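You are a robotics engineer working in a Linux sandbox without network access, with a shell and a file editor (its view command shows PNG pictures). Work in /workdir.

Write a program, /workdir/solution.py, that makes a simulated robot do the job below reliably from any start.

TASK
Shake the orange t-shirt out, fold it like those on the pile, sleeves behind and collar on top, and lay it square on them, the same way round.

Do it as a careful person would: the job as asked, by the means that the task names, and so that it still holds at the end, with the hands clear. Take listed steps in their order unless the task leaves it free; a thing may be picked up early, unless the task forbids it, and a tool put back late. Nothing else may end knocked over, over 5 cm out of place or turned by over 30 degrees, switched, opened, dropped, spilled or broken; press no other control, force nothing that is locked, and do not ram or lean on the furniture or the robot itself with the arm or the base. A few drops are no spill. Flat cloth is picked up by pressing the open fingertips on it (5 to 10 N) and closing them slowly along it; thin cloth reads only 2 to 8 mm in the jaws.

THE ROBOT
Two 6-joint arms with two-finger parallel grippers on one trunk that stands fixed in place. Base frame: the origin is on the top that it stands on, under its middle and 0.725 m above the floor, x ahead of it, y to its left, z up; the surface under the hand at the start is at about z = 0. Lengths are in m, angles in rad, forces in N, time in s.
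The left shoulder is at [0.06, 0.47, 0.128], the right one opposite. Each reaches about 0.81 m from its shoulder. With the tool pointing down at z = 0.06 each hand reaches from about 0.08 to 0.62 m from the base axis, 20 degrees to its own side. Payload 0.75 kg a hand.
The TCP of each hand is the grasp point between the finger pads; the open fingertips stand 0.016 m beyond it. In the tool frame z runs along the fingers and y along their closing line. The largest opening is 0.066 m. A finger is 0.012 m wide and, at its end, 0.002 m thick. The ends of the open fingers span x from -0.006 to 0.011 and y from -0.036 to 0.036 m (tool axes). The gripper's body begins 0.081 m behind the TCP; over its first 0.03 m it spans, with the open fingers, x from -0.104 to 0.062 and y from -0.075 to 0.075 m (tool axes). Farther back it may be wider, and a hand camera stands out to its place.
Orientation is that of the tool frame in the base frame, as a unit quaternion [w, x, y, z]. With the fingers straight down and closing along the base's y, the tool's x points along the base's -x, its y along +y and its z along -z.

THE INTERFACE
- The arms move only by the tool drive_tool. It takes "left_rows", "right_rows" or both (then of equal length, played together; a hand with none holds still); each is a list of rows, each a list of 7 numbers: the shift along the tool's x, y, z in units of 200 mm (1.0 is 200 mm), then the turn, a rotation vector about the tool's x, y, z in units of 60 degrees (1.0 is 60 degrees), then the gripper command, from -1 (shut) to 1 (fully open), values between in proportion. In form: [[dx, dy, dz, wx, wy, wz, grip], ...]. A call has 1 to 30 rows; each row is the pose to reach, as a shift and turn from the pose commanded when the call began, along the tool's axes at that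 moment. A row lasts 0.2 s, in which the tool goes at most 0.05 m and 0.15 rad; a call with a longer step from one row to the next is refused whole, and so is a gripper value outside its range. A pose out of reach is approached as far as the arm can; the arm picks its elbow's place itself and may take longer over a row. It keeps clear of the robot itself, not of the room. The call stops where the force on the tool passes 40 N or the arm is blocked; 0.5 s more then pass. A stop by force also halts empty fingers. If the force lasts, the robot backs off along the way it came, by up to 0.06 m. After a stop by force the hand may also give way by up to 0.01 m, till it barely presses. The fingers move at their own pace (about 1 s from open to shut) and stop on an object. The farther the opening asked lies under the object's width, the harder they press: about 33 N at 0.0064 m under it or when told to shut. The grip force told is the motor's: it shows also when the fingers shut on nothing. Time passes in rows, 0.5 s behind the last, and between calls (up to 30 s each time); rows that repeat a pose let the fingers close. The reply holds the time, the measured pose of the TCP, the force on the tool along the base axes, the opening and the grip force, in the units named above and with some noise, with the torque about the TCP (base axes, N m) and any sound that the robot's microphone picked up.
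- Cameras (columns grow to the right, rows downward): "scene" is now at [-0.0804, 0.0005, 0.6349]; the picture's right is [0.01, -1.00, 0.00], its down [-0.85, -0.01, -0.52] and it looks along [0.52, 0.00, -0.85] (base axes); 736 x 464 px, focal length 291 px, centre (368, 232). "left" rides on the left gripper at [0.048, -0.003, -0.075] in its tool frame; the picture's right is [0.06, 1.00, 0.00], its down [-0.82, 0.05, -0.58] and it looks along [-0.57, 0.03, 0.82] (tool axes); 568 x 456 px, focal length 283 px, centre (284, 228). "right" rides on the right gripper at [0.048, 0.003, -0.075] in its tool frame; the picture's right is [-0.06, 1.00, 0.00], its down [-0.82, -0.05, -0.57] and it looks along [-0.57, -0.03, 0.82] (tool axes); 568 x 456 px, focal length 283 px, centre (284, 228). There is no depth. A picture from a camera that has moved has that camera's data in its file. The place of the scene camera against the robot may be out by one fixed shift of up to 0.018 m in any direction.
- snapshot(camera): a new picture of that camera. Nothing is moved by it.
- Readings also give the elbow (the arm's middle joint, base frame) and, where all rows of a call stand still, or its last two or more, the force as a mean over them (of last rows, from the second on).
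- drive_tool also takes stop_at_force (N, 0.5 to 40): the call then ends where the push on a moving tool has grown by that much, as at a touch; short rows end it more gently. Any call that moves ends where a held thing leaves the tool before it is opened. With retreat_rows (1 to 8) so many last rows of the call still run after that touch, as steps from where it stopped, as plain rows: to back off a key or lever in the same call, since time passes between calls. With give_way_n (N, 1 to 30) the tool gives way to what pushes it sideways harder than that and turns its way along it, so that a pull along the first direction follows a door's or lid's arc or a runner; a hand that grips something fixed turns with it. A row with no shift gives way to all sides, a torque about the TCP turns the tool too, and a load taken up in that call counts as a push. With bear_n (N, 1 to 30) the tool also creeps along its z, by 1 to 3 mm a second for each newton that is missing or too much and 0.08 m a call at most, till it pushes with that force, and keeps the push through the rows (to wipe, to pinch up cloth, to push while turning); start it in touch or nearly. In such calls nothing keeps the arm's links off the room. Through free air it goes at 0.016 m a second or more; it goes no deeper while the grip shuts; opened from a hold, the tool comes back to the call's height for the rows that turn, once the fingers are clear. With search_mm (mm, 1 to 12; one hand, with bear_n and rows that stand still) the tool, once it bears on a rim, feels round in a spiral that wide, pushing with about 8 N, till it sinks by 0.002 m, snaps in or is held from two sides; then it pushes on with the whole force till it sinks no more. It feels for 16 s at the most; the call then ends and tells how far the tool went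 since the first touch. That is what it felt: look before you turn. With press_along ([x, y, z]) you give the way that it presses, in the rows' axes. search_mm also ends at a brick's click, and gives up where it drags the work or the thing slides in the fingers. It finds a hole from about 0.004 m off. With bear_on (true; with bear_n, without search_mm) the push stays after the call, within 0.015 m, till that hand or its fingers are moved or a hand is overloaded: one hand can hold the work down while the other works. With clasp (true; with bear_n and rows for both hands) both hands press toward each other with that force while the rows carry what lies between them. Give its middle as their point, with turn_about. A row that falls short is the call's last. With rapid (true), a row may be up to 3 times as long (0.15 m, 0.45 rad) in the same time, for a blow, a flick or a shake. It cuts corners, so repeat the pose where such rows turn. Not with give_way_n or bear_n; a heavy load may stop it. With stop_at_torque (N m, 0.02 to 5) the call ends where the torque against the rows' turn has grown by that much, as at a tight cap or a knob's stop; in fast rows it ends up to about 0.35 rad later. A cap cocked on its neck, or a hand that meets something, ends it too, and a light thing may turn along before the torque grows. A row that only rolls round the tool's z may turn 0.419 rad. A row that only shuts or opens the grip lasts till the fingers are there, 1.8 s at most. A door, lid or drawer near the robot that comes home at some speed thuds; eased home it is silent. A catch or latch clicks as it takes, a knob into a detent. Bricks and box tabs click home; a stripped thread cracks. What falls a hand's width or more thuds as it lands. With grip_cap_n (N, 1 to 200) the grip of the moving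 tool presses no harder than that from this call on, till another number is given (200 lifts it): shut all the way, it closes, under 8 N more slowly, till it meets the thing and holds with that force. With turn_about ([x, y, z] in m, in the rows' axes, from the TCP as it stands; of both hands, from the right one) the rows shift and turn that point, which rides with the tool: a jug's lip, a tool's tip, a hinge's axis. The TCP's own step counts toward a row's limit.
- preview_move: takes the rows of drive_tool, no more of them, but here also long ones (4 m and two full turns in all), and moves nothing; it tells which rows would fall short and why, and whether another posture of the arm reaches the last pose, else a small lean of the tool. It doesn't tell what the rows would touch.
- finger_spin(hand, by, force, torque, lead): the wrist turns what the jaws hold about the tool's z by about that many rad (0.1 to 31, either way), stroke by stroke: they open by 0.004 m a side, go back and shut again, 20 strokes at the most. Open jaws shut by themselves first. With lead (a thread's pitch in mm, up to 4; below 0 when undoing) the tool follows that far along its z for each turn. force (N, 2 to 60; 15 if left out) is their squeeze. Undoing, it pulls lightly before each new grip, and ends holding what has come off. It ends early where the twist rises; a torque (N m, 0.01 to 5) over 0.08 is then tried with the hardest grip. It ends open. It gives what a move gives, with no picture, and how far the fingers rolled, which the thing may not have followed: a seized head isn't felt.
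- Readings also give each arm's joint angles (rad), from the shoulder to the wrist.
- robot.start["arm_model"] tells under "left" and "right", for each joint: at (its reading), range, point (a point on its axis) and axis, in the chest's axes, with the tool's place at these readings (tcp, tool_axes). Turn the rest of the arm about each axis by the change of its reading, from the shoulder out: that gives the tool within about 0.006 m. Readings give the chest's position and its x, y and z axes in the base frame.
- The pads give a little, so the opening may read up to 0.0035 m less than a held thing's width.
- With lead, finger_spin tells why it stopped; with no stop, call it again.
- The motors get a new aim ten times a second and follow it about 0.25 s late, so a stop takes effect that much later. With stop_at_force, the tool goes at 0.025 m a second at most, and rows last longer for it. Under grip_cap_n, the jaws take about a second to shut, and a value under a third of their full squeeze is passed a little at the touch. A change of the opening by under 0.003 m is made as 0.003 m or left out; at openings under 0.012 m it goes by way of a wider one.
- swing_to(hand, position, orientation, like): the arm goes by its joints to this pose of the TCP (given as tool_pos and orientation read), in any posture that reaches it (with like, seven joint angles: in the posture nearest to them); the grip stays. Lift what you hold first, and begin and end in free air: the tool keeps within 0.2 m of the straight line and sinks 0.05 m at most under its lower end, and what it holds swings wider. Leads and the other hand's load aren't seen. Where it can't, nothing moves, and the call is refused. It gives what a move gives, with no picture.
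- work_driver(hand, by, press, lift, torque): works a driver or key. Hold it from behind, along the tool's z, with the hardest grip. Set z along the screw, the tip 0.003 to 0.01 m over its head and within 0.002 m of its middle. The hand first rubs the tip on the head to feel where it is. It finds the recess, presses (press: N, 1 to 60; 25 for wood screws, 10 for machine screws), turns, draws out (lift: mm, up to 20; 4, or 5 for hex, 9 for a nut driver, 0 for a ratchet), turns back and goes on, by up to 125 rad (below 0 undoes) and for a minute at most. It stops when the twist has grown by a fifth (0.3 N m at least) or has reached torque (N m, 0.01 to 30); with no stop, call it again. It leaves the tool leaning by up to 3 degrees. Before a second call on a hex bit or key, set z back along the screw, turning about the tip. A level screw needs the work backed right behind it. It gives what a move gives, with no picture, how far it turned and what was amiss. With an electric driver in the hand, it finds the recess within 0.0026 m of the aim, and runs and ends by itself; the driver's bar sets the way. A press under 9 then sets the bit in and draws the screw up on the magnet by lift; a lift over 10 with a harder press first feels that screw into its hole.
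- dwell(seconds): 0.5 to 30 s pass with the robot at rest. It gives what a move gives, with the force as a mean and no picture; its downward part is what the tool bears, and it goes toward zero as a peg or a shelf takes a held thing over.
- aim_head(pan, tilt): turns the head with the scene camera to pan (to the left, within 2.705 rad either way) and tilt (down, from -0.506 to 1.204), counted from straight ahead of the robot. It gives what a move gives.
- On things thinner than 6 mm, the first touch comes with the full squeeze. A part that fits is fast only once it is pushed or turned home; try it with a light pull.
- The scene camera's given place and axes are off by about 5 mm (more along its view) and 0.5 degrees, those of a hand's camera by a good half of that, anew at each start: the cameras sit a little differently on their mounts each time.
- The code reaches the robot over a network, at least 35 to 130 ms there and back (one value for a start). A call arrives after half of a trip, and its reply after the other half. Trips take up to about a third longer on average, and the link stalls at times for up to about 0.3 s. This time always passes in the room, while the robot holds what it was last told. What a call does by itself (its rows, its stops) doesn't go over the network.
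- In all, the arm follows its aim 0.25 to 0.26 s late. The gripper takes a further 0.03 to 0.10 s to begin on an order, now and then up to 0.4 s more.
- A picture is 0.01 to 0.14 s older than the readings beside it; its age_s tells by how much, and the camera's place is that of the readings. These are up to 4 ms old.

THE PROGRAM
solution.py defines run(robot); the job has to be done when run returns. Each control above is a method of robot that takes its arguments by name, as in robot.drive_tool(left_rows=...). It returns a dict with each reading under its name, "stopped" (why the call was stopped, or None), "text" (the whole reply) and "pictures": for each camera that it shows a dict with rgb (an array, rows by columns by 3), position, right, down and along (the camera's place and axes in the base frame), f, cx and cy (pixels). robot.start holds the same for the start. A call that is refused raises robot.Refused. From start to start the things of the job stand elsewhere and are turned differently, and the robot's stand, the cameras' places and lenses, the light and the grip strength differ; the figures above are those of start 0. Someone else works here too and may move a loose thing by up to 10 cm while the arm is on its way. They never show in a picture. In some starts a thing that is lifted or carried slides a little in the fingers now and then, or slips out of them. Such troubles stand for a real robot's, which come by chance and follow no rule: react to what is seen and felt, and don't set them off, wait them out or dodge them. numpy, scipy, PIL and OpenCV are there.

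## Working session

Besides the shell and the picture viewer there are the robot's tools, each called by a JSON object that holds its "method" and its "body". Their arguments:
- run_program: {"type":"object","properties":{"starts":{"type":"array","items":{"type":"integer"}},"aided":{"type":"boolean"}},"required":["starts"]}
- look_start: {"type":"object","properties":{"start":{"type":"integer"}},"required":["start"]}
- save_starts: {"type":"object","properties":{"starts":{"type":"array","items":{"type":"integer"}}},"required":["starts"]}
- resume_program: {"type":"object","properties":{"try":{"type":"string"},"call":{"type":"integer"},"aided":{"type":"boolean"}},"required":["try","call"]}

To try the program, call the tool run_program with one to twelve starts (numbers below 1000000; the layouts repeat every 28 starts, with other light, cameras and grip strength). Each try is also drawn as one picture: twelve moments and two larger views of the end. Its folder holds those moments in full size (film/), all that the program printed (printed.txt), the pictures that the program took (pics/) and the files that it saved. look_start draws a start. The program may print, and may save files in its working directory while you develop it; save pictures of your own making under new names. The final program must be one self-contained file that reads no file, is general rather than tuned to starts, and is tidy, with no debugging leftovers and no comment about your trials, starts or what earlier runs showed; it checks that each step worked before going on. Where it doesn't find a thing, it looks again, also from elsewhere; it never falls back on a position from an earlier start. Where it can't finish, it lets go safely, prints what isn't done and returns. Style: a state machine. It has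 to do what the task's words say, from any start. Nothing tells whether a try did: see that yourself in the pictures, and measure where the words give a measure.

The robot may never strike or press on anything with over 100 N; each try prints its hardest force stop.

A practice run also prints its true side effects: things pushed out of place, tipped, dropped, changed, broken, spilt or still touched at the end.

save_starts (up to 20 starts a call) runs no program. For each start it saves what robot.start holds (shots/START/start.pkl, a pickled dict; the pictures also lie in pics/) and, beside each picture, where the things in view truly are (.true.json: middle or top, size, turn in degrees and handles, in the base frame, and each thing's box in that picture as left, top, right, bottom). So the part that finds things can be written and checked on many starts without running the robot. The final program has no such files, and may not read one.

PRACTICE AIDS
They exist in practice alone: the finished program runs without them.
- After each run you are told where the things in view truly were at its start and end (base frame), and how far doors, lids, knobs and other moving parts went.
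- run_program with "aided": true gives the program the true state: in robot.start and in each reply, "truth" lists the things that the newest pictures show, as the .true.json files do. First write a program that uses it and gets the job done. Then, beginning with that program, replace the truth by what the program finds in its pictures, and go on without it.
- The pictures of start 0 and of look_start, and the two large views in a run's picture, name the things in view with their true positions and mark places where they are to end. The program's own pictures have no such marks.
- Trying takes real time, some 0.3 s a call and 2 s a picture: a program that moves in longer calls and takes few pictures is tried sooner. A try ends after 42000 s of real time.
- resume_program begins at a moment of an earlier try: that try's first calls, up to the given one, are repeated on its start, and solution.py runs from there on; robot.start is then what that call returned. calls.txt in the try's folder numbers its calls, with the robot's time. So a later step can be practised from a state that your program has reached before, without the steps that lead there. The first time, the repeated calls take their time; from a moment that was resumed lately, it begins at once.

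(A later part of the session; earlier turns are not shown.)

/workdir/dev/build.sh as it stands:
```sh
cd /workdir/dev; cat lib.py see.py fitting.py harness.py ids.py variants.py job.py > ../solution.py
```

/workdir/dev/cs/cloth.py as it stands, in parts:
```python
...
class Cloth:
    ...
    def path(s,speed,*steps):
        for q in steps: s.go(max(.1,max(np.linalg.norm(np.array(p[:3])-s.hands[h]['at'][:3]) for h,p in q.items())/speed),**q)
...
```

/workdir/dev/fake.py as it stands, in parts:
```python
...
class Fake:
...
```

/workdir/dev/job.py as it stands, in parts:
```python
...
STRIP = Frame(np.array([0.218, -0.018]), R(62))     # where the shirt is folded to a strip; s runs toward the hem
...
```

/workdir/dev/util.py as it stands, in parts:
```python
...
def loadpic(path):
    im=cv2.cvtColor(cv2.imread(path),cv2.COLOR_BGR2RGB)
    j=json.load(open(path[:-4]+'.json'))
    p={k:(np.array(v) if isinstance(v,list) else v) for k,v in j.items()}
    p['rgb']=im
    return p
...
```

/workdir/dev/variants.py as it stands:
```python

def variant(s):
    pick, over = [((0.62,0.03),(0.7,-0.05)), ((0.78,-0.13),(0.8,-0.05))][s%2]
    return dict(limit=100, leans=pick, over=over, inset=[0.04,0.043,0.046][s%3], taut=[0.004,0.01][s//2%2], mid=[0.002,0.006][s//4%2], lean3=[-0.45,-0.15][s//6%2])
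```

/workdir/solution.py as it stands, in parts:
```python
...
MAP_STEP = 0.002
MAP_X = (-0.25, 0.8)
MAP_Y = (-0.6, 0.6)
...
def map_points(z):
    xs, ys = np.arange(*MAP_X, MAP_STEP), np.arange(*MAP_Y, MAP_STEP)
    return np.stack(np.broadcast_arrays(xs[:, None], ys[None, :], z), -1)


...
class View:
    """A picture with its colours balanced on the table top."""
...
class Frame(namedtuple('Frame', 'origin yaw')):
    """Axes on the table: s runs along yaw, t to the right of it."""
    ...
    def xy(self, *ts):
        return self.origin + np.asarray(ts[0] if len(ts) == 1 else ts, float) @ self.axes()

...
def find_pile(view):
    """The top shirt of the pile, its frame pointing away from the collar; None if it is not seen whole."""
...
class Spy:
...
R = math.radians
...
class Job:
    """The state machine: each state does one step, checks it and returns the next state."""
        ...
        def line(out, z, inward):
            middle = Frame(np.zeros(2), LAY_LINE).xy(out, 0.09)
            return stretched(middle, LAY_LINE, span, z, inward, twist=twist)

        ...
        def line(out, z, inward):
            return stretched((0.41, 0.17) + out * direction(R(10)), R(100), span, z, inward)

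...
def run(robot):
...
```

```bash
cd /workdir/dev; cat lib.py see.py fitting.py
```

```text
import math
from collections import namedtuple

import cv2
import numpy as np
from scipy.ndimage import binary_fill_holes, map_coordinates
from scipy.optimize import least_squares
from scipy.spatial.transform import Rotation

HANDS = ('left', 'right')
OTHER = {'left': 'right', 'right': 'left'}
SIDE = {'left': 1.0, 'right': -1.0}
SHOULDER = {'left': np.array([0.06, 0.47, 0.128]), 'right': np.array([0.06, -0.47, 0.128])}
WRIST_TO_TCP = 0.2
WRIST_REACH = 0.58
TIP = 0.016
FULL_OPENING = 0.066
PRESS_CREEP = 0.0025    # a soft arm stretches by this much when it presses down
DOWN = Rotation.from_matrix(np.diag([-1.0, 1.0, -1.0]))
UP = np.array([0.0, 0.0, 1.0])


class Trouble(Exception):
    """A step did not work; the state machine lets go and looks again."""


def unit(v):
    return np.asarray(v, float) / max(np.linalg.norm(v), 1e-9)


def direction(angle):
    return np.array([math.cos(angle), math.sin(angle)])


def bearing(v):
    return math.atan2(v[1], v[0])


def wrap(angle, period=2 * math.pi):
    return (angle + period / 2) % period - period / 2


def at(xy, z):
    return np.array([xy[0], xy[1], z], float)


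# ---------------------------------------------------------------- arms

class Pose(namedtuple('Pose', 'p heading lean')):
    """TCP place, heading of the hand (across its closing line) and lean of the fingers."""

    def rotation(self):
        return (Rotation.from_rotvec([self.lean[1], -self.lean[0], 0.0])
                * Rotation.from_euler('z', self.heading) * DOWN)

    def wrist(self):
        return self.p - WRIST_TO_TCP * self.rotation().apply(UP)

    def moved(self, shift):
        return Pose(self.p + shift, self.heading, self.lean)

    def blend(self, other, t):
        return Pose(*(a + t * (b - a) for a, b in zip(self, other)))

    @staticmethod
    def of(p, rotation, near):
        z = rotation.apply(UP)
        lean = unit(z[:2]) * math.acos(np.clip(-z[2], -1, 1))
        twist = Rotation.from_rotvec([lean[1], -lean[0], 0.0]).inv() * rotation * DOWN.inv()
        return Pose(np.array(p, float), near + wrap(twist.as_rotvec()[2] - near), lean)


def outward(hand, p):
    return bearing(np.asarray(p)[:2] - SHOULDER[hand][:2])


def nearest_heading(hand, p, line):
    """The heading along a line that asks the least turn of the wrist."""
    return outward(hand, p) + wrap(line - outward(hand, p), math.pi)


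def pose_for(hand, p, heading=None, level=False, least=0.0, lean=(0.0, 0.0)):
    """The most upright pose that reaches p; with level, both fingertips are equally high."""
    p = np.asarray(p, float)
    radial = outward(hand, p)
    heading = radial if heading is None else heading
    way = direction(nearest_heading(hand, p, heading) if level else radial)
    leans = lean + np.arange(least, 1.6, 0.02)[:, None] * way
    angles = np.linalg.norm(leans, axis=1, keepdims=True)
    wrists = p - WRIST_TO_TCP * np.hstack([leans * np.sinc(angles / math.pi), -np.cos(angles)])
    spans = np.linalg.norm(wrists - SHOULDER[hand], axis=1)
    return Pose(p, heading, leans[np.argmax(spans <= max(WRIST_REACH, spans.min()))])


def tips_at(hand, point, heading, lean):
    """The pose that puts the fingertips at a point."""
    pose = pose_for(hand, point + TIP * UP, heading, lean=lean)
    return pose_for(hand, point - TIP * pose.rotation().apply(UP), heading, lean=lean)


def stretched(middle, line, span, z, inward=0.3, lean=(0.0, 0.0), twist=(0.0, 0.0), rise=0.0):
    """Both hands facing each other on a line; its bearing and its rise run from the right hand to the left."""
    way = direction(line)
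    headings = np.add((line - math.pi, line), twist)
    return {h: tips_at(h, at(middle, z) + SIDE[h] / 2 * at(span * way, rise), heading, tilt - SIDE[h] * bow * way)
            for h, heading, bow, tilt in zip(HANDS, headings, np.broadcast_to(inward, 2), np.broadcast_to(lean, (2, 2)))}


def through(*steps):
    return {h: [step[h] for step in steps] for h in steps[0]}


# Balls (x, y, z, radius) in the tool frame that together enclose a hand.
HAND_BALLS = np.array([(0, 0, -0.005, 0.02), (0, 0, -0.045, 0.035), (0, 0.043, -0.1, 0.034), (0, -0.043, -0.1, 0.034),
                       (-0.078, 0, -0.12, 0.034), (0.045, 0, -0.08, 0.02), (0, 0, -0.15, 0.04), (0, 0, -0.2, 0.04)])
LINK = 0.303
POST_RADIUS = 0.025


def hull(hand, pose):
    """The centres and radii of balls that enclose a hand and its forearm."""
    reach = pose.wrist() - SHOULDER[hand]
    rise = unit(np.cross(np.cross(reach, UP), reach)) * math.sqrt(max(LINK ** 2 - reach @ reach / 4, 0.0))
    forearm = np.linspace(SHOULDER[hand] + reach / 2 + rise, pose.wrist(), 6)
    centres = np.vstack([pose.p + pose.rotation().apply(HAND_BALLS[:, :3]), forearm])
    return centres, np.append(HAND_BALLS[:, 3], np.full(len(forearm), 0.04))


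def clearance(poses):
    """The least gap between the two arms, and between either and the camera's post."""
    (a, ra), (b, rb) = (hull(h, poses[h]) for h in HANDS)
    between = np.linalg.norm(a[:, None] - b, axis=2) - ra[:, None] - rb
    post = np.linalg.norm(np.vstack([a, b])[:, :2], axis=1) - np.append(ra, rb) - POST_RADIUS
    return min(between.min(), post.min())


def grip_value(opening):
    return float(np.clip(2 * opening / FULL_OPENING - 1, -1, 1))


class Arms:
    """Moves the hands through absolute poses by keeping track of the commanded ones."""

    def __init__(self, robot):
        self.robot = robot
        self.reading = dict(robot.start)
        self.pose = {h: self.measured(h) for h in HANDS}
        self.opening = {h: FULL_OPENING if self.width(h) > 0.03 else 0.0 for h in HANDS}

    def measured(self, hand):
        w, x, y, z = self.reading[hand + '_orientation']
        p = self.reading[hand + '_tool_pos']
        return Pose.of(p, Rotation.from_quat([x, y, z, w]), outward(hand, p))

    def width(self, hand):
        return self.reading[hand + '_width']

    def holds(self, hand):
        return self.opening[hand] == 0 and 0.001 <= self.width(hand) < 0.03

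    def span(self):
        """The distance between the fingertips of the two hands."""
        left, right = (q.p + TIP * q.rotation().apply(UP) for q in self.pose.values())
        return np.linalg.norm(left - right)

    def raised(self, hand, by, shift=(0.0, 0.0)):
        pose = self.pose[hand]
        return pose_for(hand, pose.p + at(shift, by), pose.heading, lean=pose.lean)

    def call(self, rows, **options):
        """One drive_tool call; rows maps a hand to its (pose, opening) list."""
        arguments = {}
        for hand, path in rows.items():
            origin, back = self.pose[hand].p, self.pose[hand].rotation().inv()
            arguments[hand + '_rows'] = [
                [*map(float, back.apply(q.p - origin) / 0.2),
                 *map(float, (back * q.rotation()).as_rotvec() / (math.pi / 3)), grip_value(opening)]
                for q, opening in path]
        reply = self.robot.drive_tool(**arguments, **options)
        self.reading.update(reply)
        for hand, path in rows.items():
            self.pose[hand], self.opening[hand] = path[-1]
            now = self.measured(hand)
            if reply['stopped']:
                self.pose[hand] = now
            elif 'bear_n' in options:
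                self.pose[hand] = Pose(now.p - 0.004 * UP, *self.pose[hand][1:])
            elif np.linalg.norm(now.p - self.pose[hand].p) > 0.025:
                self.pose[hand] = now
        return reply['stopped']

    def move(self, speed=0.24, opening=None, jaws_first=False, **routes):
        """Takes each named hand through its poses; both pass their n-th pose together."""
        routes = {h: list(r) if isinstance(r, list) else [r] for h, r in routes.items()}
        count = max(map(len, routes.values()))
        routes = {h: r + r[-1:] * (count - len(r)) for h, r in routes.items()}
        opening = {h: (opening or {}).get(h, self.opening[h]) for h in routes}
        step = 0.2 * speed
        turn = min(0.42, max(0.14, 3.3 * step))
        rapid = step > 0.049
        if not rapid:
            turn = 0.14
        rows, last = {h: [(self.pose[h], opening[h])] * jaws_first for h in routes}, dict(self.pose)
        for k in range(count):
            n = max(max(np.linalg.norm(r[k].p - last[h].p) / step,
                        (abs(r[k].heading - last[h].heading) + np.linalg.norm(r[k].lean - last[h].lean)) / turn)
                    for h, r in routes.items())
            n = max(1, math.ceil(n))
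            for h, r in routes.items():
                rows[h] += [(last[h].blend(r[k], (i + 1) / n), opening[h]) for i in range(n)]
                last[h] = r[k]
        total = len(next(iter(rows.values())))
        gaps = [clearance({**self.pose, **{h: r[i][0] for h, r in rows.items()}}) for i in range(total)]
        if min(gaps) < min(0.004, clearance(self.pose) - 0.002):
            log('GAPS', np.array(gaps))  #dev
            raise Trouble('no room for the hand')
        for i in range(0, total, 30):
            stop = self.call({h: r[i:i + 30] for h, r in rows.items()}, **({'rapid': True} if rapid else {}))
            if stop:
                raise Trouble(stop)

    def follow(self, speed, slack, **poses):
        """Moves on to these poses, aiming beyond them by what the soft joints trail, except along slack."""
        lags = {h: self.pose[h].p - self.measured(h).p for h in poses}
        common = np.mean(list(lags.values()), axis=0)
        self.move(speed, **{h: q.moved(lags[h] - (lags[h] - common) @ slack * slack) for h, q in poses.items()})

    def set_jaws(self, opening, *hands):
        for _ in range(3):
            if not self.call({h: [(self.pose[h], opening)] for h in hands}):
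                break

    def shake(self, hands, stroke, times):
        rows = {}
        for h in hands:
            rest = self.pose[h]
            rows[h] = [(q, 0.0) for q in [rest.moved(stroke), rest] * times + [rest]]
        stop = self.call(rows, rapid=True)
        if stop:
            raise Trouble(stop)

    def pinch(self, hands, force=6.0):
        """Presses the open fingertips on the cloth under them and closes them slowly."""
        opening = self.opening[hands[0]]
        down = unit(sum(self.pose[h].rotation().inv().apply(-UP) for h in hands)).tolist()
        openings = [opening] * 4 + list(np.linspace(opening, 0, 5))
        aims = {}
        for hand in hands:
            pose = self.pose[hand]
            lag = (pose.p - self.measured(hand).p)[:2]
            aims[hand] = pose.moved(at(lag - PRESS_CREEP * direction(outward(hand, pose.p)), 0.0))
        if self.call({h: [(aims[h], k) for k in openings] for h in hands}, bear_n=force, press_along=down):
            self.set_jaws(0.0, *hands)


# ---------------------------------------------------------------- pictures

MAP_STEP = 0.002
MAP_X = (-0.25, 0.8)
MAP_Y = (-0.6, 0.6)


def project(picture, points):
    d = np.asarray(points, float) - picture['position']
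    depth = np.maximum(d @ picture['along'], 1e-6)
    return np.stack([picture['cx'] - 0.5 + picture['f'] * (d @ picture['right']) / depth,
                     picture['cy'] - 0.5 + picture['f'] * (d @ picture['down']) / depth], -1)


def sample(image, picture, points):
    uv = np.clip(project(picture, points), -1e4, 1e4).astype(np.float32)
    return cv2.remap(image, uv[..., 0], uv[..., 1], cv2.INTER_LINEAR)


def map_points(z):
    xs, ys = np.arange(*MAP_X, MAP_STEP), np.arange(*MAP_Y, MAP_STEP)
    return np.stack(np.broadcast_arrays(xs[:, None], ys[None, :], z), -1)


def cell_to_xy(rows, columns):
    return np.stack([MAP_X[0] + MAP_STEP * np.asarray(rows), MAP_Y[0] + MAP_STEP * np.asarray(columns)], -1)


class View:
    """A picture with its colours balanced on the table top."""

    def __init__(self, picture):
        self.picture = picture
        rgb = picture['rgb'].astype(np.float32)
        near = sample(rgb, picture, map_points(0.0)[150:330:4, 170:430:4]).reshape(-1, 3)
        grey = near[(near.max(1) < 1.45 * near.min(1))]
        grey = grey[grey.sum(1) > np.median(grey.sum(1))] if len(grey) > 20 else np.full((1, 3), 140.0)
        self.rgb = rgb / np.median(grey, 0).astype(np.float32)
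        r, g, b = cv2.split(cv2.GaussianBlur(self.rgb, (0, 0), 0.6))
        self.orange = (r - g) / (r + g + b + 0.12)
        self.teal = (g - r) / (r + g + b + 0.12)
        self.yellow = (g - b) / (r + g + b + 0.12)
        self.shade = np.log(r + 0.01)

    def patch(self, image, frame, across, along, z):
        """One of this view's images on a level rectangle of a frame."""
        ts = np.stack(np.meshgrid(np.arange(*across, MAP_STEP), np.arange(*along, MAP_STEP)), -1)
        return sample(image, self.picture, np.dstack([frame.xy(ts), np.full(ts.shape[:2], z)]))

    def shows_print(self, frame, along, z):
        """Whether the print of the shirt's front shows near the middle line of a frame."""
        yellow, orange = (self.patch(image, frame, (-0.05, 0.05), along, z) for image in (self.yellow, self.orange))
        return np.sum((yellow > 0.15) & (orange < 0.15) & (orange > -0.03)) * MAP_STEP ** 2 > 1.5e-4

    def creases(self, frame, across, along, z):
        """The area of the sharp dark lines in the cloth on a rectangle."""
        shade, orange = (self.patch(image, frame, across, along, z) for image in (self.shade, self.orange))
        cloth = cv2.erode((orange > 0.8 * np.median(orange)).astype(np.uint8), np.ones((7, 7), np.uint8))
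        shade = np.where(cloth, shade, np.median(shade))
        dark = cv2.GaussianBlur(shade, (0, 0), 6) - cv2.GaussianBlur(shade, (0, 0), 1.2) > 0.12
        return np.sum(dark * cloth) * MAP_STEP ** 2

    def cloth_mask(self, heights):
        """The cells of the map that look orange at each of these heights."""
        mask = np.all([sample(self.orange, self.picture, map_points(z)) > 0.11 for z in heights], axis=0)
        mask = cv2.morphologyEx(mask.astype(np.uint8), cv2.MORPH_OPEN, np.ones((2, 2), np.uint8))
        _, labels, stats, _ = cv2.connectedComponentsWithStats(mask)
        keep = stats[:, cv2.CC_STAT_AREA] > 120
        keep[0] = False
        return keep[labels].astype(np.uint8)

    def cloth_points(self, z=0.004):
        return cell_to_xy(*np.nonzero(self.cloth_mask([z])))

    def hanging_length(self, p):
        """How far the cloth hangs below the point p; 0 if nothing hangs there."""
        zs = np.arange(min(p[2] - 0.06, 0.42), -0.02, -0.005)
        across = np.arange(-0.08, 0.08, 0.004)
        sheet = np.stack(np.broadcast_arrays(p[0], p[1] + across[None, :], zs[:, None]), -1)
        filled = (sample(self.orange, self.picture, sheet) > 0.11).any(1)
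        if not filled[:8].any():
            return 0.0
        gaps = np.nonzero(~filled & (np.arange(len(zs)) > np.argmax(filled)))[0]
        return p[2] - (zs[gaps[0]] if len(gaps) else 0.0)


class Frame(namedtuple('Frame', 'origin yaw')):
    """Axes on the table: s runs along yaw, t to the right of it."""

    def axes(self):
        return np.array([direction(self.yaw - math.pi / 2), direction(self.yaw)])

    def xy(self, *ts):
        return self.origin + np.asarray(ts[0] if len(ts) == 1 else ts, float) @ self.axes()

    def local(self, xy):
        return (np.asarray(xy)[..., :2] - self.origin) @ self.axes().T


def along_line(corners, step):
    """Points and left-hand normals along a polygonal line."""
    points, normals = [], []
    for a, b in zip(np.asarray(corners, float), np.asarray(corners, float)[1:]):
        n = max(1, round(np.linalg.norm(b - a) / step))
        points += [a + (b - a) * (i + 0.5) / n for i in range(n)]
        normals += [unit([a[1] - b[1], b[0] - a[0]])] * n
    return np.array(points), np.array(normals)


FOOT_EDGE = np.array([(0.168, 0.48), (0.168, 0.441), (0.103, 0.376), (0.016, 0.376), (-0.028, 0.422)])
POST_EDGE = [np.array([0.004, 0.0]) + 0.0545 * direction(a) for a in np.radians(np.arange(130, -131, -10))]


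def camera_error(picture):
    """The shift of the scene camera that puts the robot's own feet and post where they belong."""
    lines = [along_line(line, 0.008) for line in (FOOT_EDGE, FOOT_EDGE[::-1] * [1, -1], POST_EDGE)]
    points, normals = (np.vstack(part) for part in zip(*lines))
    shade = np.log(cv2.GaussianBlur(picture['rgb'].astype(np.float32).mean(2), (0, 0), 0.6) + 10)
    best = np.zeros(3)
    for span, step in ((0.027, 0.003), (0.004, 0.001)):
        steps = np.arange(-span, span + 1e-6, step)
        shifts = best + np.stack(np.meshgrid(steps, steps, steps), -1).reshape(-1, 3)
        outer, inner = (sample(shade, picture, np.pad(points + k * normals, ((0, 0), (0, 1))) - shifts[:, None])
                        for k in (0.003, -0.003))
        score = np.tanh((outer - inner) / 0.6).mean(1) - 40 * shifts[:, 2] ** 2
        best = shifts[np.argmax(score)]
    return best


PILE_HEIGHT = 0.042
Pile = namedtuple('Pile', 'frame width length')


def find_pile(view):
    """The top shirt of the pile, its frame pointing away from the collar; None if it is not seen whole."""
    mask = (sample(view.teal, view.picture, map_points(0.9 * PILE_HEIGHT)) > 0.09).astype(np.uint8)
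    mask = cv2.morphologyEx(mask, cv2.MORPH_OPEN, np.ones((5, 5), np.uint8))
    for contour in cv2.findContours(mask, cv2.RETR_EXTERNAL, cv2.CHAIN_APPROX_NONE)[0]:
        if not 0.03 < cv2.contourArea(contour) * MAP_STEP ** 2 < 0.06:
            continue
        edge = cell_to_xy(contour[:, 0, 1], contour[:, 0, 0])

        def box(yaw):
            return np.percentile(Frame(np.zeros(2), yaw).local(edge), [5, 95], axis=0)

        yaw = min(np.radians(np.arange(0, 90, 0.5)), key=lambda a: np.prod(np.diff(box(a), axis=0)))
        if np.diff(np.diff(box(yaw), axis=0)[0]) < 0:
            yaw += math.pi / 2
        low, high = box(yaw)
        frame = Frame(Frame(np.zeros(2), yaw).xy((low + high) / 2), yaw)
        t, s = frame.local(edge).T
        middle = abs(t) < 0.02
        if abs(high[0] - low[0] - 0.192) > 0.02 or abs(high[1] - low[1] - 0.218) > 0.02:
            continue
        if s[middle & (s > 0)].mean() < -s[middle & (s < 0)].mean():
            frame = Frame(frame.origin, wrap(yaw + math.pi))
        return Pile(frame, *(high - low))
    return None


# Stretches of the flat shirt's outline, as (t, s): t across it, s toward the collar, which ends at s = 0.
NECK_LINE = [(-0.066, -0.012), (-0.053, 0.0), (-0.03, -0.01), (0.0, -0.0135), (0.03, -0.01), (0.053, 0.0), (0.066, -0.012)]
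SHOULDER_LINE = NECK_LINE + [(0.147, -0.057), (0.17, -0.072)]
CORNER_LINE = [(0.155, -0.32), (0.153, -0.424), (-0.02, -0.424)]

Match = namedtuple('Match', 'frame quality')
Band = namedtuple('Band', 'frame widths length ragged')
Packet = namedtuple('Packet', 'left right near far neck front_up')


class Silhouette:
    """The shirt's shape on the table, seen from above."""

    def __init__(self, view, heights=(0.004,)):
        self.mask = binary_fill_holes(view.cloth_mask(heights)).astype(np.uint8)
        inner, outer = (cv2.distanceTransform(m, cv2.DIST_L2, 5) for m in (self.mask, 1 - self.mask))
        self.field = cv2.GaussianBlur(np.where(self.mask, inner - 0.5, 0.5 - outer) * MAP_STEP, (0, 0), 0.8)
        self.points = cell_to_xy(*np.nonzero(self.mask))

    def depth(self, xy):
        """How far inside the cloth these points lie; negative outside."""
        cells = (np.asarray(xy, float) - (MAP_X[0], MAP_Y[0])) / MAP_STEP
        return map_coordinates(self.field, cells.reshape(-1, 2).T, order=1, mode='nearest').reshape(cells.shape[:-1])

    def edge(self, start, way):
        """The last point of cloth on a ray."""
        ray = np.asarray(start) + np.arange(0, 0.5, 0.001)[:, None] * unit(way)
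        inside = np.nonzero(self.depth(ray) > 0)[0]
        if not len(inside):
            raise Trouble('the cloth is not where its outline says')
        return ray[inside[-1]]

    def band(self, guess, half):
        """The cloth as a straight band, measured from half before to half behind the origin of a rough frame."""
        stations = np.linspace(-half, half, 9)
        sides = np.array([[guess.local(self.edge(guess.xy(0, s), k * guess.axes()[0]))[0] for k in (-1, 1)]
                          for s in stations])
        slope, offset = np.polyfit(stations, sides.mean(1), 1)
        frame = Frame(guess.xy(offset, 0), guess.yaw - slope)
        widths = np.diff(sides)[:, 0]
        t, s = frame.local(self.points).T
        low, high = np.percentile(s, [0.3, 99.7])
        return Band(Frame(frame.xy(0, (low + high) / 2), frame.yaw), widths, high - low, abs(t).max() - np.median(widths) / 2)

    def match(self, line, yaw, spread, near=None, within=0.06):
        """The best place for a clockwise stretch of outline whose middle lies near a point, if one is given."""
        points, normals = along_line(line, 0.006)
        middle = points.mean(0)
        coarse = cv2.GaussianBlur(self.mask.astype(np.float32), (0, 0), 1.5)[::2, ::2]
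        cells = cell_to_xy(*(2 * np.indices(coarse.shape)))
        allowed = np.ones(coarse.shape) if near is None else np.linalg.norm(cells - near, axis=-1) < within
        size = int(np.linalg.norm(points - middle, axis=1).max() / (2 * MAP_STEP)) + 5
        best = (-1.0, None, None)
        for angle in yaw + np.linspace(-spread, spread, 2 * int(spread / 0.06) + 1):
            kernel = np.zeros((2 * size + 1, 2 * size + 1), np.float32)
            for offset in (-0.009, -0.004, 0.004, 0.009):
                spots = Frame(np.zeros(2), angle).xy(points - middle + offset * normals) / (2 * MAP_STEP)
                np.add.at(kernel, tuple(np.round(spots).astype(int).T + size), -np.sign(offset))
            score = cv2.filter2D(coarse, -1, kernel, borderType=cv2.BORDER_CONSTANT) * allowed
            k = np.unravel_index(np.argmax(score), score.shape)
            if score[k] > best[0]:
                best = (score[k], cells[k], angle)

        def misfit(q):
            return self.depth(Frame(q[:2], q[2]).xy(points - middle))

        q = least_squares(misfit, [*best[1], best[2]], loss='cauchy', f_scale=0.003, x_scale=[1, 1, 8],
                          diff_step=None, max_nfev=25).x
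        frame = Frame(Frame(q[:2], q[2]).xy(-middle), q[2])
        inner, outer = (self.depth(frame.xy(points + k * normals)) for k in (-0.006, 0.006))
        return Match(frame, float(np.mean((inner > 0) & (outer < 0))))
```

```bash
cd /workdir/dev; cat fake.py ids.py endm.py fr.py sh.py
```

```text
"""Dry-run robot: checks row limits, reach, joint limits and clearances."""
import numpy as np, pickle, math
from scipy.spatial.transform import Rotation as Rot
from kin import ik, SH
class Refused(Exception): pass
def spheres(h,p,R):
    M=R.as_matrix(); out=[]
    for loc,r in [((0,0,0),.015),((0,0,-.04),.03),((0,.045,-.1),.033),((0,-.045,-.1),.033),((-.078,0,-.12),.034),((.045,0,-.085),.022),((0,0,-.14),.04),((0,0,-.2),.04)]:
        out.append((p+M@np.array(loc),r))
    w=p-0.2*M[:,2]; d=w-SH[h]; rr=np.hypot(d[0],d[1]); D=min(np.linalg.norm(d),.605)
    up=np.arctan2(d[2],rr)+np.arccos((.306**2+D*D-.09)/(2*.306*D)); e=SH[h]+.306*np.array([np.cos(up)*d[0]/rr,np.cos(up)*d[1]/rr,np.sin(up)])
    for t in np.linspace(0,1,7): out.append((e+t*(w-e),.04))
    return np.array([o[0] for o in out]),np.array([o[1] for o in out])
class Fake:
    Refused=Refused
    def __init__(s,sid=0,pics=None):
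        s.start=pickle.load(open(f'/workdir/shots/{sid}/start.pkl','rb')); s.pics=pics; s.st=dict(s.start); s.clock=0; s.wall=.62; s.n=0
        s.p={h:np.array(s.start[h+'_tool_pos']) for h in SH}
        s.R={h:Rot.from_quat(np.roll(s.start[h+'_orientation'],-1)) for h in SH}
    def rep(s):
        s.n+=1
        for h in SH:
            s.st[h+'_tool_pos']=s.p[h].tolist(); s.st[h+'_orientation']=np.roll(s.R[h].as_quat(),1).tolist()
            s.st[h+'_force']=[0,0,0]; s.st[h+'_moment']=[0,0,0]
        s.st['clock']=round(s.clock,1); s.st['stopped']=None
        return dict(s.st)
    def aim_head(s,**k): s.clock+=1; return s.rep()
    def dwell(s,seconds): s.clock+=seconds; return s.rep()
    def snapshot(s,camera):
        r=s.rep()
        if s.pics: r['pictures']={camera:s.pics(camera)}
        return r
    def drive_tool(s,**k):
        hs=[h for h in SH if h+'_rows' in k]; n=len(k[hs[0]+'_rows']); assert n<=30
        p0=dict(s.p); R0=dict(s.R); m=3 if k.get('rapid') else 1; worst={}
        def note(key,val,lim):
            if val<lim: worst[key]=min(worst.get(key,9),round(float(val),3))
        for i in range(n):
            for h in hs:
                r=np.array(k[h+'_rows'][i]); p=p0[h]+R0[h].apply(r[:3]*.2); R=R0[h]*Rot.from_rotvec(r[3:6]*np.pi/3)
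                if np.linalg.norm(p-s.p[h])>.05*m+1e-9 or (R*s.R[h].inv()).magnitude()>.15*m+1e-9: raise Refused(f'row {i} {h}')
                s.p[h]=p; s.R[h]=R; s.st[h+'_width']=max(0.006,(r[6]+1)*.033)
                q=ik(h,p,R); note(h+' reach',.606-q['d'],.012)
                if 'q' in q:
                    note(h+' pitch',q['q'][4],.25); note(h+' pitchmax',2.19-q['q'][4],.05); note(h+' roll',3.0-abs(q['q'][5]),.2); note(h+' elbow',3.1-q['q'][2],.1)
            S={h:spheres(h,s.p[h],s.R[h]) for h in SH}
            note('hands',(np.linalg.norm(S['left'][0][:,None]-S['right'][0][None],axis=2)-S['left'][1][:,None]-S['right'][1][None]).min(),.025)
            for h in hs:
                c,r=S[h]
                note(h+' post',(np.hypot(c[:,0]+.08*np.clip(c[:,2]-.0,0,1)/.63*0.5,c[:,1])-r-.025).min(),.025)
                note(h+' wall',(s.wall-(c[:,0]-c[:,1])/2**.5-r).min(),.02)
                if hasattr(s,'pile'):
                    e=np.maximum(np.column_stack([abs(s.pile.local(c))-(.095,.115),c[:,2]-.042]),0); note(h+' pile',(np.linalg.norm(e,axis=1)-r)[1:].min(),.012)
                note(h+' table',(c[2:,2]-r[2:]).min(),.015)
                b=np.linalg.norm(c[:8]-(SH[h]*[1,1,.4]),axis=1)-r[:8]-.1; note(h+' base',b.min(),.02)
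        s.clock+=.2*n+.6
        if 'bear_n' in k:
            for h in hs: s.p[h]=s.p[h]-[0,0,.011]
        if worst: print('  call',s.n+1,worst,{h:np.round(s.p[h],2).tolist() for h in hs})
        return s.rep()
IDS={0: [0.3348, 0.3858, 0.3, -0.4705], 1: [0.3162, 0.4204, 0.2932, -0.4114], 2: [0.2607, 0.3864, 0.3002, -0.4698], 3: [0.3218, 0.3705, 0.3004, -0.4696], 4: [0.3367, 0.4742, 0.3003, -0.4701], 5: [0.2766, 0.3146, 0.2932, -0.4118], 6: [0.3072, 0.3771, 0.2931, -0.4114], 7: [0.2504, 0.3364, 0.2932, -0.4116], 8: [0.2974, 0.3705, 0.3002, -0.4693], 9: [0.3227, 0.4957, 0.3003, -0.4697], 10: [0.3268, 0.4486, 0.293, -0.4118], 11: [0.3253, 0.4488, 0.2934, -0.4118], 12: [0.2862, 0.4403, 0.3003, -0.4695], 13: [0.3512, 0.4587, 0.2929, -0.4114], 14: [0.3593, 0.4638, 0.3006, -0.4699], 15: [0.3702, 0.428, 0.3006, -0.4705], 16: [0.2763, 0.3517, 0.3001, -0.4706], 17: [0.2765, 0.3551, 0.3006, -0.4688], 18: [0.2754, 0.4204, 0.3003, -0.4707], 19: [0.3133, 0.4843, 0.2931, -0.4116], 20: [0.2832, 0.3732, 0.3001, -0.4699], 21: [0.2606, 0.3285, 0.2932, -0.4114], 22: [0.2795, 0.428, 0.3004, -0.4702], 23: [0.2862, 0.3067, 0.3002, -0.4701], 24: [0.3411, 0.438, 0.2932, -0.4118], 25: [0.3831, 0.4622, 0.2933, -0.4117], 26: [0.355, 0.4297, 0.3002, -0.4692], 27: [0.2902, 0.3399, 0.3004, -0.4697]}
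def start_id(robot):
    v=np.array(list(robot.start['left_tool_pos'][:2])+list(robot.start['right_tool_pos'][:2]))
    return min(IDS,key=lambda k:np.abs(v-IDS[k]).sum())
"""endm.py run : end state in the pile's frame"""
import pickle,sys,glob,numpy as np,math
run=sys.argv[1]
for s in sorted(int(d.split('start')[1]) for d in glob.glob(f'/workdir/runs/{run}_start*')):
    try: rec=pickle.load(open(f'/workdir/runs/{run}_start{s}/rec.pkl','rb'))
    except Exception as e: print(s,e); continue
    T=[r[3]['truth'] for r in rec if r[0]=='snapshot' and r[1]['camera']=='scene' and r[3].get('truth')]
    if not T: continue
    teal=[x for t in T for x in t if 'teal' in x['name']][-1]; o=[x for x in T[-1] if 'orange' in x['name']][0]
    if len(sys.argv)>2: print(teal,o); break
    c=np.array(teal['centre'])[:2]; a=math.radians(46); A=np.array([[math.sin(a),-math.cos(a)],[math.cos(a),math.sin(a)]])
    L=lambda p:np.round(1000*np.append(A@(np.array(p[:2])-c),p[2:])).astype(int).tolist()
    print(s,'B,A,C,D',[L(p) for p in o['own_corners']],'neck',L(o['neck']),'box',[L(p)[:2] for p in o['corners']],'top',o.get('top_z'),o['lies_open'])
"""fr.py run tag frame [starts]: pictures rectified in the strip's or pile's frame"""
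from sh import *
import math
def rect(p,c,yaw,z,box,res):
    A=np.array([[math.sin(yaw),-math.cos(yaw)],[math.cos(yaw),math.sin(yaw)]])
    P=np.stack(np.meshgrid(np.arange(*box[0],res),np.arange(*box[1],res)[::-1]),-1)@A+c; P=np.dstack([P,np.full(P.shape[:2],z)])
    d=P-p['position']; zz=d@p['along']; u=p['cx']-.5+p['f']*(d@p['right'])/zz; v=p['cy']-.5+p['f']*(d@p['down'])/zz
    im=cv2.remap(cv2.cvtColor(p['rgb'],cv2.COLOR_RGB2BGR),u.astype('f4'),v.astype('f4'),cv2.INTER_CUBIC); return np.clip(im*(215/np.percentile(im,85)),0,255).astype('u1'),A
def grid(ims,cols):
    while len(ims)%cols: ims.append(ims[0]*0)
    cv2.imwrite('/workdir/dev/o.png',np.vstack([np.hstack(ims[i:i+cols]) for i in range(0,len(ims),cols)]))
if __name__=='__main__':
    run,tag,kind=sys.argv[1:4]; ims=[]
    S=[int(a) for a in sys.argv[4].split(',')] if len(sys.argv)>4 else sorted(int(d.split('start')[1]) for d in glob.glob(f'/workdir/runs/{run}_start*'))
    for s in S:
        L,cam=snaps(run,s)
        for t,f,T in ([L[-1]] if tag=='last' else [l for l in L if re.fullmatch(tag,l[0])]):
            p=load(f,cam); res=float(os.environ.get('RES',.001))
            if kind=='pile':
                teal=[x for l in L for x in (l[2] or []) if 'teal' in x['name']]
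                c=np.array(teal[-1]['centre'][:2]) if teal else np.array(eval(re.search(r'PILE (\[.*?\])',open(f'/workdir/runs/{run}_start{s}/log.txt').read())[1].replace('[ ','[').replace('  ',' ').replace(' ',',')))
                yaw=math.radians(46); z=.056; box=((-.165,.165),(-.165,.175)); r=(.0945,.1145)
            else: c=np.array([.218,-.018]); yaw=math.radians(62); z=.008; box=((-.15,.15),(-.28,.26)); r=(.086,.22)
            im,A=rect(p,c,yaw,z,box,res); q=lambda t,s_:(int((t-box[0][0])/res),int((box[1][1]-s_)/res))
            cv2.rectangle(im,q(-r[0],r[1]),q(r[0],-r[1]),(255,255,0),1); cv2.putText(im,f'{s} {t}',(10,22),0,.6,(255,0,255),2)
            o=[x for x in (T or []) if 'orange' in x['name']]
            if o and kind!='pile':
                l=lambda k:np.round(1000*A@(np.array(k[:2])-c)).astype(int).tolist()
                for k in o[0]['own_corners']+[o[0]['neck']]: cv2.circle(im,q(*(A@(np.array(k[:2])-c))),2,(255,255,0),-1)
                print(s,t,[l(k) for k in o[0]['own_corners']],l(o[0]['neck']),[l(k) for k in o[0]['corners']],o[0]['top_z'])
            ims.append(im)
    grid(ims,int(os.environ.get('COLS',6)))
"""sh.py run tag [starts] : top-down sheet of the snapshot after LOOK tag"""
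from util import *
import glob,sys,re,os
def snaps(run,s):
    d=f'/workdir/runs/{run}_start{s}'; out=[]; tag=''; cam=np.zeros(3)
    fs=sorted(glob.glob(d+'/pics/*_scene.png')); rec=pickle.load(open(d+'/rec.pkl','rb'))
    T=[r[3].get('truth') for r in rec if r[0]=='snapshot' and r[1]['camera']=='scene']
    fs=fs[len(fs)-len(T):]; k=0
    for l in open(d+'/log.txt'):
        if l.startswith('LOOK'): tag=l[5:].strip()
        if l.startswith('TROUBLE'): tag='trouble'
        if l.startswith('CAM'): cam=np.array(re.findall(r'-?\d+\.\d*(?:e-?\d+)?',l),float)
        if ' snap scene' in l: out.append([tag,fs[k],T[k]]); k+=1
    return out,cam
def load(f,cam):
    p=loadpic(f); p['position']=p['position']+cam; return p
if __name__=='__main__':
    run,tags=sys.argv[1:3]; S=[int(a) for a in sys.argv[3].split(',')] if len(sys.argv)>3 and sys.argv[3]!='all' else sorted(int(d.split('start')[1]) for d in glob.glob(f'/workdir/runs/{run}_start*'))
    raw=len(sys.argv)>4 and sys.argv[4]=='raw'; ims=[]; res=float(os.environ.get('RES',0.0015)); cols=int(os.environ.get('COLS',4))
    box=eval(os.environ.get('BOX','(-0.08,0.56),(-0.32,0.36)'))
    for s in S:
        L,cam=snaps(run,s)
        for tag in tags.split(','):
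          for t,f,T in L:
            if t!=tag: continue
            p=load(f,cam)
            if raw: im=cv2.resize(cv2.cvtColor(p['rgb'],cv2.COLOR_RGB2BGR)[:400,130:650],None,fx=.9,fy=.9,interpolation=cv2.INTER_AREA)
            else: im=top(p,float(os.environ.get('Z',0.004)),*box,res)
            im=np.clip(im*(215/np.percentile(im,85)),0,255).astype('u1')
            T=[x for x in (T or []) if 'orange' in x['name']]
            if T and not raw:
                for k,c in enumerate(T[0]['own_corners']+[T[0]['neck']]):
                    q=(int((box[1][1]-c[1])/res),int((box[0][1]-c[0])/res)); cv2.circle(im,q,2,(255,255,0),-1)
            cv2.putText(im,f'{s} {t}',(30,40),0,.7,(255,0,255),2); ims.append(im)
    while len(ims)%cols: ims.append(ims[0]*0)
    cv2.imwrite('/workdir/dev/o.png',np.vstack([np.hstack(ims[i:i+cols]) for i in range(0,len(ims),cols)]))
```

```bash
cd /workdir/dev; cat > dry.py <<'EOF'
import os; os.chdir('/tmp')
import sys; sys.path.insert(0,'/workdir/dev')
from fake import *
src=open(os.environ.get('SRC','/workdir/solution.py')).read()
exec(src)
def mirrored(line): return [(-t, s) for t, s in line[::-1]]
def poly(pts,hole=None):
    m=np.zeros(map_points(0).shape[:2],np.uint8)
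    for p,c in((pts,1),(hole,0)):
        if p is not None: cv2.fillPoly(m,[((np.array(p)-(MAP_X[0],MAP_Y[0]))/MAP_STEP)[:,::-1].round().astype(np.int32)],c)
    return m
NECK,COLLAR,SEAM,CUFF,CUFF_END,ARMPIT,HEM=(0,-.014),(.053,0),(.147,-.057),(.258,-.123),(.202,-.19),(.158,-.179),(.153,-.424)
half=[NECK,(0.03,-0.01),COLLAR,(.066,-.012),SEAM,CUFF,CUFF_END,ARMPIT,HEM]; full=np.array(half+mirrored(half)); kite=np.array([(0,-.11),(.02,-.13),(0,-.17),(-.02,-.13)])
strip=[NECK,(0.03,-0.01),COLLAR,(0.093,-0.026),(0.093,-0.424)]; strip=np.array(strip+mirrored(strip))
packet=[NECK,(0.03,-0.01),COLLAR,(0.093,-0.026),(0.093,-0.226)]; packet=np.array(packet+mirrored(packet))
def box(x,y,r=0.012): return poly([(x-r,y-r),(x+r,y-r),(x+r,y+r),(x-r,y+r)])
def shirt(anchor,xy,yaw,front=True):
    F=Frame(np.zeros(2),R(yaw)); F=Frame(np.array(xy)-F.xy(anchor),R(yaw)); return poly(F.xy(full),F.xy(kite) if front else None)
FAIL=os.environ.get('FAIL','').split(',')
_log=log; _init=Job.__init__
for sid in map(int,sys.argv[1:]):
    print('=====',sid); cnt={}; JOB=[None]
    Ls=iter([0.39,0.55]*35); View.hanging_length=lambda s,p: next(Ls)
    def mask(s,z=0):
        t=CUR['last']; cnt[t]=cnt.get(t,0)+1; A=JOB[0].arms
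        if t in FAIL and cnt[t]<=int(os.environ.get('TIMES',1)): return box(.3,.1,.06) if not t.startswith('insp') else box(.45,-.09,.09)
        if t.startswith('find_tips'): return box(.17,.12) if A.pose['left'].p[1]<.33 and A.opening['left']==0 and (t=='find_tips1')==(JOB[0].holder=='left') else box(.17,-.06)
        if t=='spread':
            H=np.array([(.1,.3),(.3,.3),(.3,.08),(.24,-.03),(.1,-.13)])
            return poly(H*[1,-1]+[0,.17] if os.environ.get('COLLAR') and cnt[t]==1 else H)
        if t=='take_collar': return poly([(.1,.3),(.24,.2),(.3,.08),(.3,-.13),(.1,-.13)])
        if t=='take_sleeve': return box(.28,.28)
        if t=='take_hem': return shirt(HEM,(.3,.3),202)
        if t.startswith(('lay_by_diagonal','take_shoulder')): return shirt((.093,-.044),(.19,0),200)
        if t.startswith('take_strip') or t.startswith('fold_sides'): F=Frame(STRIP.xy(0,-.215),STRIP.yaw+math.pi); return poly(F.xy(strip*(float(os.environ.get('W',.9)),1.02)),F.xy(kite))
        if t.startswith(('drape','release','inspect')):
            P=JOB[0].pile.frame; F=Frame(P.xy(0.03*bool(os.environ.get('OFF'))*(cnt[t]==1)*(t=='drape1'),-.114),P.yaw+math.pi); return poly(F.xy(packet),F.xy(kite))
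        if t.startswith('pick_up') and cnt.get('inspect'): P=JOB[0].pile.frame; return box(*P.origin,.09)
        return box(.15,.13,.08)
    View.cloth_mask=mask
    View.shows_print=lambda s,*a: not(os.environ.get('BACK') and CUR['last'].startswith('take_shoulder')); View.creases=lambda s,*a: 0.0
    f=Fake(sid); pic=__import__('util').loadpic(f'/workdir/runs/009_start{sid%12}/pics/002_scene.png'); f.pics=lambda c: pic
    Spy.shirt=lambda s: None
    def init(s,r): _init(s,r); JOB[0]=s; V['limit']=float(os.environ.get('LIMIT',V.get('limit',1e9)))
    Job.__init__=init
    def log(*a):
        _log(*a)
        if a[0]=='STATE' and os.environ.get('V'): print('      ',a[1],round(f.clock))
        if a[0] in('TROUBLE','GAPS') or a[0] in('SHOULDER','HEM','STRIP','PACKET','SPREAD','FINAL','HELD','YOKE') and os.environ.get('V'): print(*a)
    f.pile=find_pile(View(pic)).frame; f.wall=find_pile(View(pic)).frame.origin@[.707,-.707]+.188; run(f); print('       end',round(f.clock))
EOF
sh build.sh; V=1 python3 dry.py 0; python3 dry.py 1 2 3 4 5 6 7 8 9 10 11
```

```text
===== 0
       survey 0
       pick_up 1
  call 4 {'right wall': 0.016} {'left': [0.15, 0.13, 0.13], 'right': [0.2, -0.4, 0.24]}
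       find_tips 4
  call 12 {'hands': 0.018} {'right': [0.17, 0.12, 0.08]}
       spread 28
SPREAD 0.15500000000000005 0.11100000000000002
       take_sleeve 34
       lay_by_sleeves 42
       take_hem 48
HEM 1.0 201.91171808818555 [0.30045731 0.30101627]
       lay_by_diagonal 54
YOKE 1.0
       take_shoulder 65
SHOULDER 1.0 199.9610623024296 [ 0.17963493 -0.10210209] True
       fold_sides 72
HELD [0.169 0.168 0.169 0.169 0.168 0.169 0.168 0.169 0.169] [ 0.00076296 -0.00145926] 0.0 [0.184 0.19 ]
       take_strip 85
STRIP [ 0.22051104 -0.01434245] 61.999999999999986 [0.169 0.169 0.169 0.169 0.169 0.169 0.169 0.169 0.169] 0.42520539215746483 0.0010218220264228556 neck -0.0003035358998894776 creases 0.0
       drape 93
PACKET [-0.09388703  0.09372882 -0.11034754  0.11313495] w 0.1876158541292615 neck 5.715543665117553e-05 pile 0.1935918741068916 0.2173262614229319
       inspect 102
PACKET [-0.09388703  0.09372882 -0.11034754  0.11313495] w 0.1876158541292615 neck 5.715543665117553e-05 pile 0.1935918741068916 0.2173262614229319
The shirt is shaken out, folded and laid on the pile.
       end 103
===== 1
  call 4 {'right wall': 0.008} {'left': [0.15, 0.13, 0.13], 'right': [0.2, -0.4, 0.24]}
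  call 7 {'right wall': 0.015} {'left': [0.21, -0.04, 0.42], 'right': [0.2, -0.4, 0.24]}
  call 12 {'hands': 0.018} {'right': [0.17, 0.12, 0.08]}
The shirt is shaken out, folded and laid on the pile.
       end 103
===== 2
  call 12 {'hands': 0.018} {'right': [0.17, 0.12, 0.08]}
  call 63 {'hands': 0.018} {'left': [0.18, 0.01, 0.09], 'right': [0.26, -0.03, 0.09]}
  call 64 {'hands': 0.018} {'left': [0.18, 0.01, 0.03], 'right': [0.26, -0.03, 0.03]}
  call 65 {'hands': 0.019} {'left': [0.18, 0.01, 0.02], 'right': [0.25, -0.03, 0.02]}
  call 66 {'hands': 0.02} {'left': [0.17, 0.01, 0.31], 'right': [0.26, -0.04, 0.31]}
The shirt is shaken out, folded and laid on the pile.
       end 103
===== 3
  call 4 {'right wall': 0.02} {'left': [0.15, 0.13, 0.13], 'right': [0.2, -0.4, 0.24]}
  call 12 {'hands': 0.018} {'right': [0.17, 0.12, 0.08]}
The shirt is shaken out, folded and laid on the pile.
       end 103
===== 4
  call 12 {'hands': 0.018} {'right': [0.17, 0.12, 0.08]}
  call 63 {'hands': 0.022} {'left': [0.18, 0.01, 0.09], 'right': [0.26, -0.03, 0.09]}
  call 64 {'hands': 0.022} {'left': [0.18, 0.01, 0.03], 'right': [0.26, -0.03, 0.03]}
  call 65 {'hands': 0.023} {'left': [0.18, 0.02, 0.02], 'right': [0.26, -0.03, 0.02]}
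  call 66 {'hands': 0.024} {'left': [0.18, 0.02, 0.31], 'right': [0.26, -0.03, 0.31]}
The shirt is shaken out, folded and laid on the pile.
       end 103
===== 5
  call 4 {'right wall': 0.002} {'left': [0.15, 0.13, 0.13], 'right': [0.2, -0.4, 0.24]}
  call 7 {'right wall': 0.009} {'left': [0.21, -0.04, 0.42], 'right': [0.2, -0.4, 0.24]}
  call 12 {'hands': 0.018} {'right': [0.17, 0.12, 0.09]}
  call 63 {'hands': 0.023} {'left': [0.18, 0.01, 0.09], 'right': [0.26, -0.03, 0.09]}
  call 64 {'hands': 0.023} {'left': [0.18, 0.01, 0.03], 'right': [0.26, -0.03, 0.03]}
  call 65 {'hands': 0.025} {'left': [0.18, 0.02, 0.02], 'right': [0.25, -0.03, 0.02]}
The shirt is shaken out, folded and laid on the pile.
       end 103
===== 6
  call 4 {'right wall': -0.006} {'left': [0.15, 0.13, 0.13], 'right': [0.2, -0.4, 0.24]}
  call 7 {'right wall': -0.0} {'left': [0.21, -0.04, 0.42], 'right': [0.2, -0.4, 0.24]}
  call 12 {'hands': 0.018} {'right': [0.17, 0.12, 0.09]}
  call 68 {'right wall': 0.016} {'left': [0.31, -0.15, 0.27], 'right': [0.39, -0.23, 0.27]}
  call 70 {'right wall': 0.017} {'left': [0.36, -0.1, 0.2], 'right': [0.44, -0.17, 0.2]}
  call 71 {'right wall': 0.02} {'left': [0.42, -0.04, 0.12], 'right': [0.49, -0.11, 0.13]}
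The shirt is shaken out, folded and laid on the pile.
       end 103
===== 7
  call 4 {'right wall': -0.003} {'left': [0.15, 0.13, 0.13], 'right': [0.2, -0.4, 0.24]}
  call 7 {'right wall': 0.003} {'left': [0.21, -0.04, 0.42], 'right': [0.2, -0.4, 0.24]}
  call 12 {'hands': 0.018} {'right': [0.17, 0.12, 0.09]}
The shirt is shaken out, folded and laid on the pile.
       end 103
===== 8
  call 4 {'right wall': 0.019} {'left': [0.15, 0.13, 0.13], 'right': [0.2, -0.4, 0.24]}
  call 12 {'hands': 0.018} {'right': [0.17, 0.12, 0.09]}
  call 63 {'hands': 0.018} {'left': [0.18, 0.01, 0.09], 'right': [0.26, -0.03, 0.09]}
  call 64 {'hands': 0.018} {'left': [0.18, 0.01, 0.03], 'right': [0.26, -0.03, 0.03]}
  call 65 {'hands': 0.019} {'left': [0.18, 0.01, 0.02], 'right': [0.25, -0.03, 0.02]}
  call 66 {'hands': 0.02} {'left': [0.18, 0.01, 0.31], 'right': [0.26, -0.03, 0.31]}
The shirt is shaken out, folded and laid on the pile.
       end 103
===== 9
  call 12 {'hands': 0.018} {'right': [0.17, 0.12, 0.08]}
The shirt is shaken out, folded and laid on the pile.
       end 104
===== 10
  call 4 {'right wall': 0.009} {'left': [0.15, 0.13, 0.13], 'right': [0.2, -0.4, 0.24]}
  call 7 {'right wall': 0.015} {'left': [0.21, -0.04, 0.42], 'right': [0.2, -0.4, 0.24]}
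  call 12 {'hands': 0.018} {'right': [0.17, 0.12, 0.09]}
  call 63 {'hands': 0.022} {'left': [0.18, 0.01, 0.09], 'right': [0.26, -0.03, 0.09]}
  call 64 {'hands': 0.022} {'left': [0.18, 0.01, 0.03], 'right': [0.26, -0.03, 0.03]}
  call 65 {'hands': 0.023} {'left': [0.18, 0.01, 0.02], 'right': [0.26, -0.03, 0.02]}
  call 66 {'hands': 0.025} {'left': [0.17, 0.01, 0.31], 'right': [0.26, -0.04, 0.31]}
The shirt is shaken out, folded and laid on the pile.
       end 103
===== 11
  call 4 {'right wall': -0.001} {'left': [0.15, 0.13, 0.13], 'right': [0.2, -0.4, 0.24]}
  call 7 {'right wall': 0.005} {'left': [0.21, -0.04, 0.42], 'right': [0.2, -0.4, 0.24]}
  call 12 {'hands': 0.018} {'right': [0.17, 0.12, 0.09]}
  call 63 {'hands': 0.023} {'left': [0.18, 0.01, 0.09], 'right': [0.25, -0.03, 0.09]}
  call 64 {'hands': 0.023} {'left': [0.18, 0.01, 0.03], 'right': [0.25, -0.03, 0.03]}
  call 65 {'hands': 0.025} {'left': [0.18, 0.01, 0.02], 'right': [0.25, -0.03, 0.02]}
The shirt is shaken out, folded and laid on the pile.
       end 103
```

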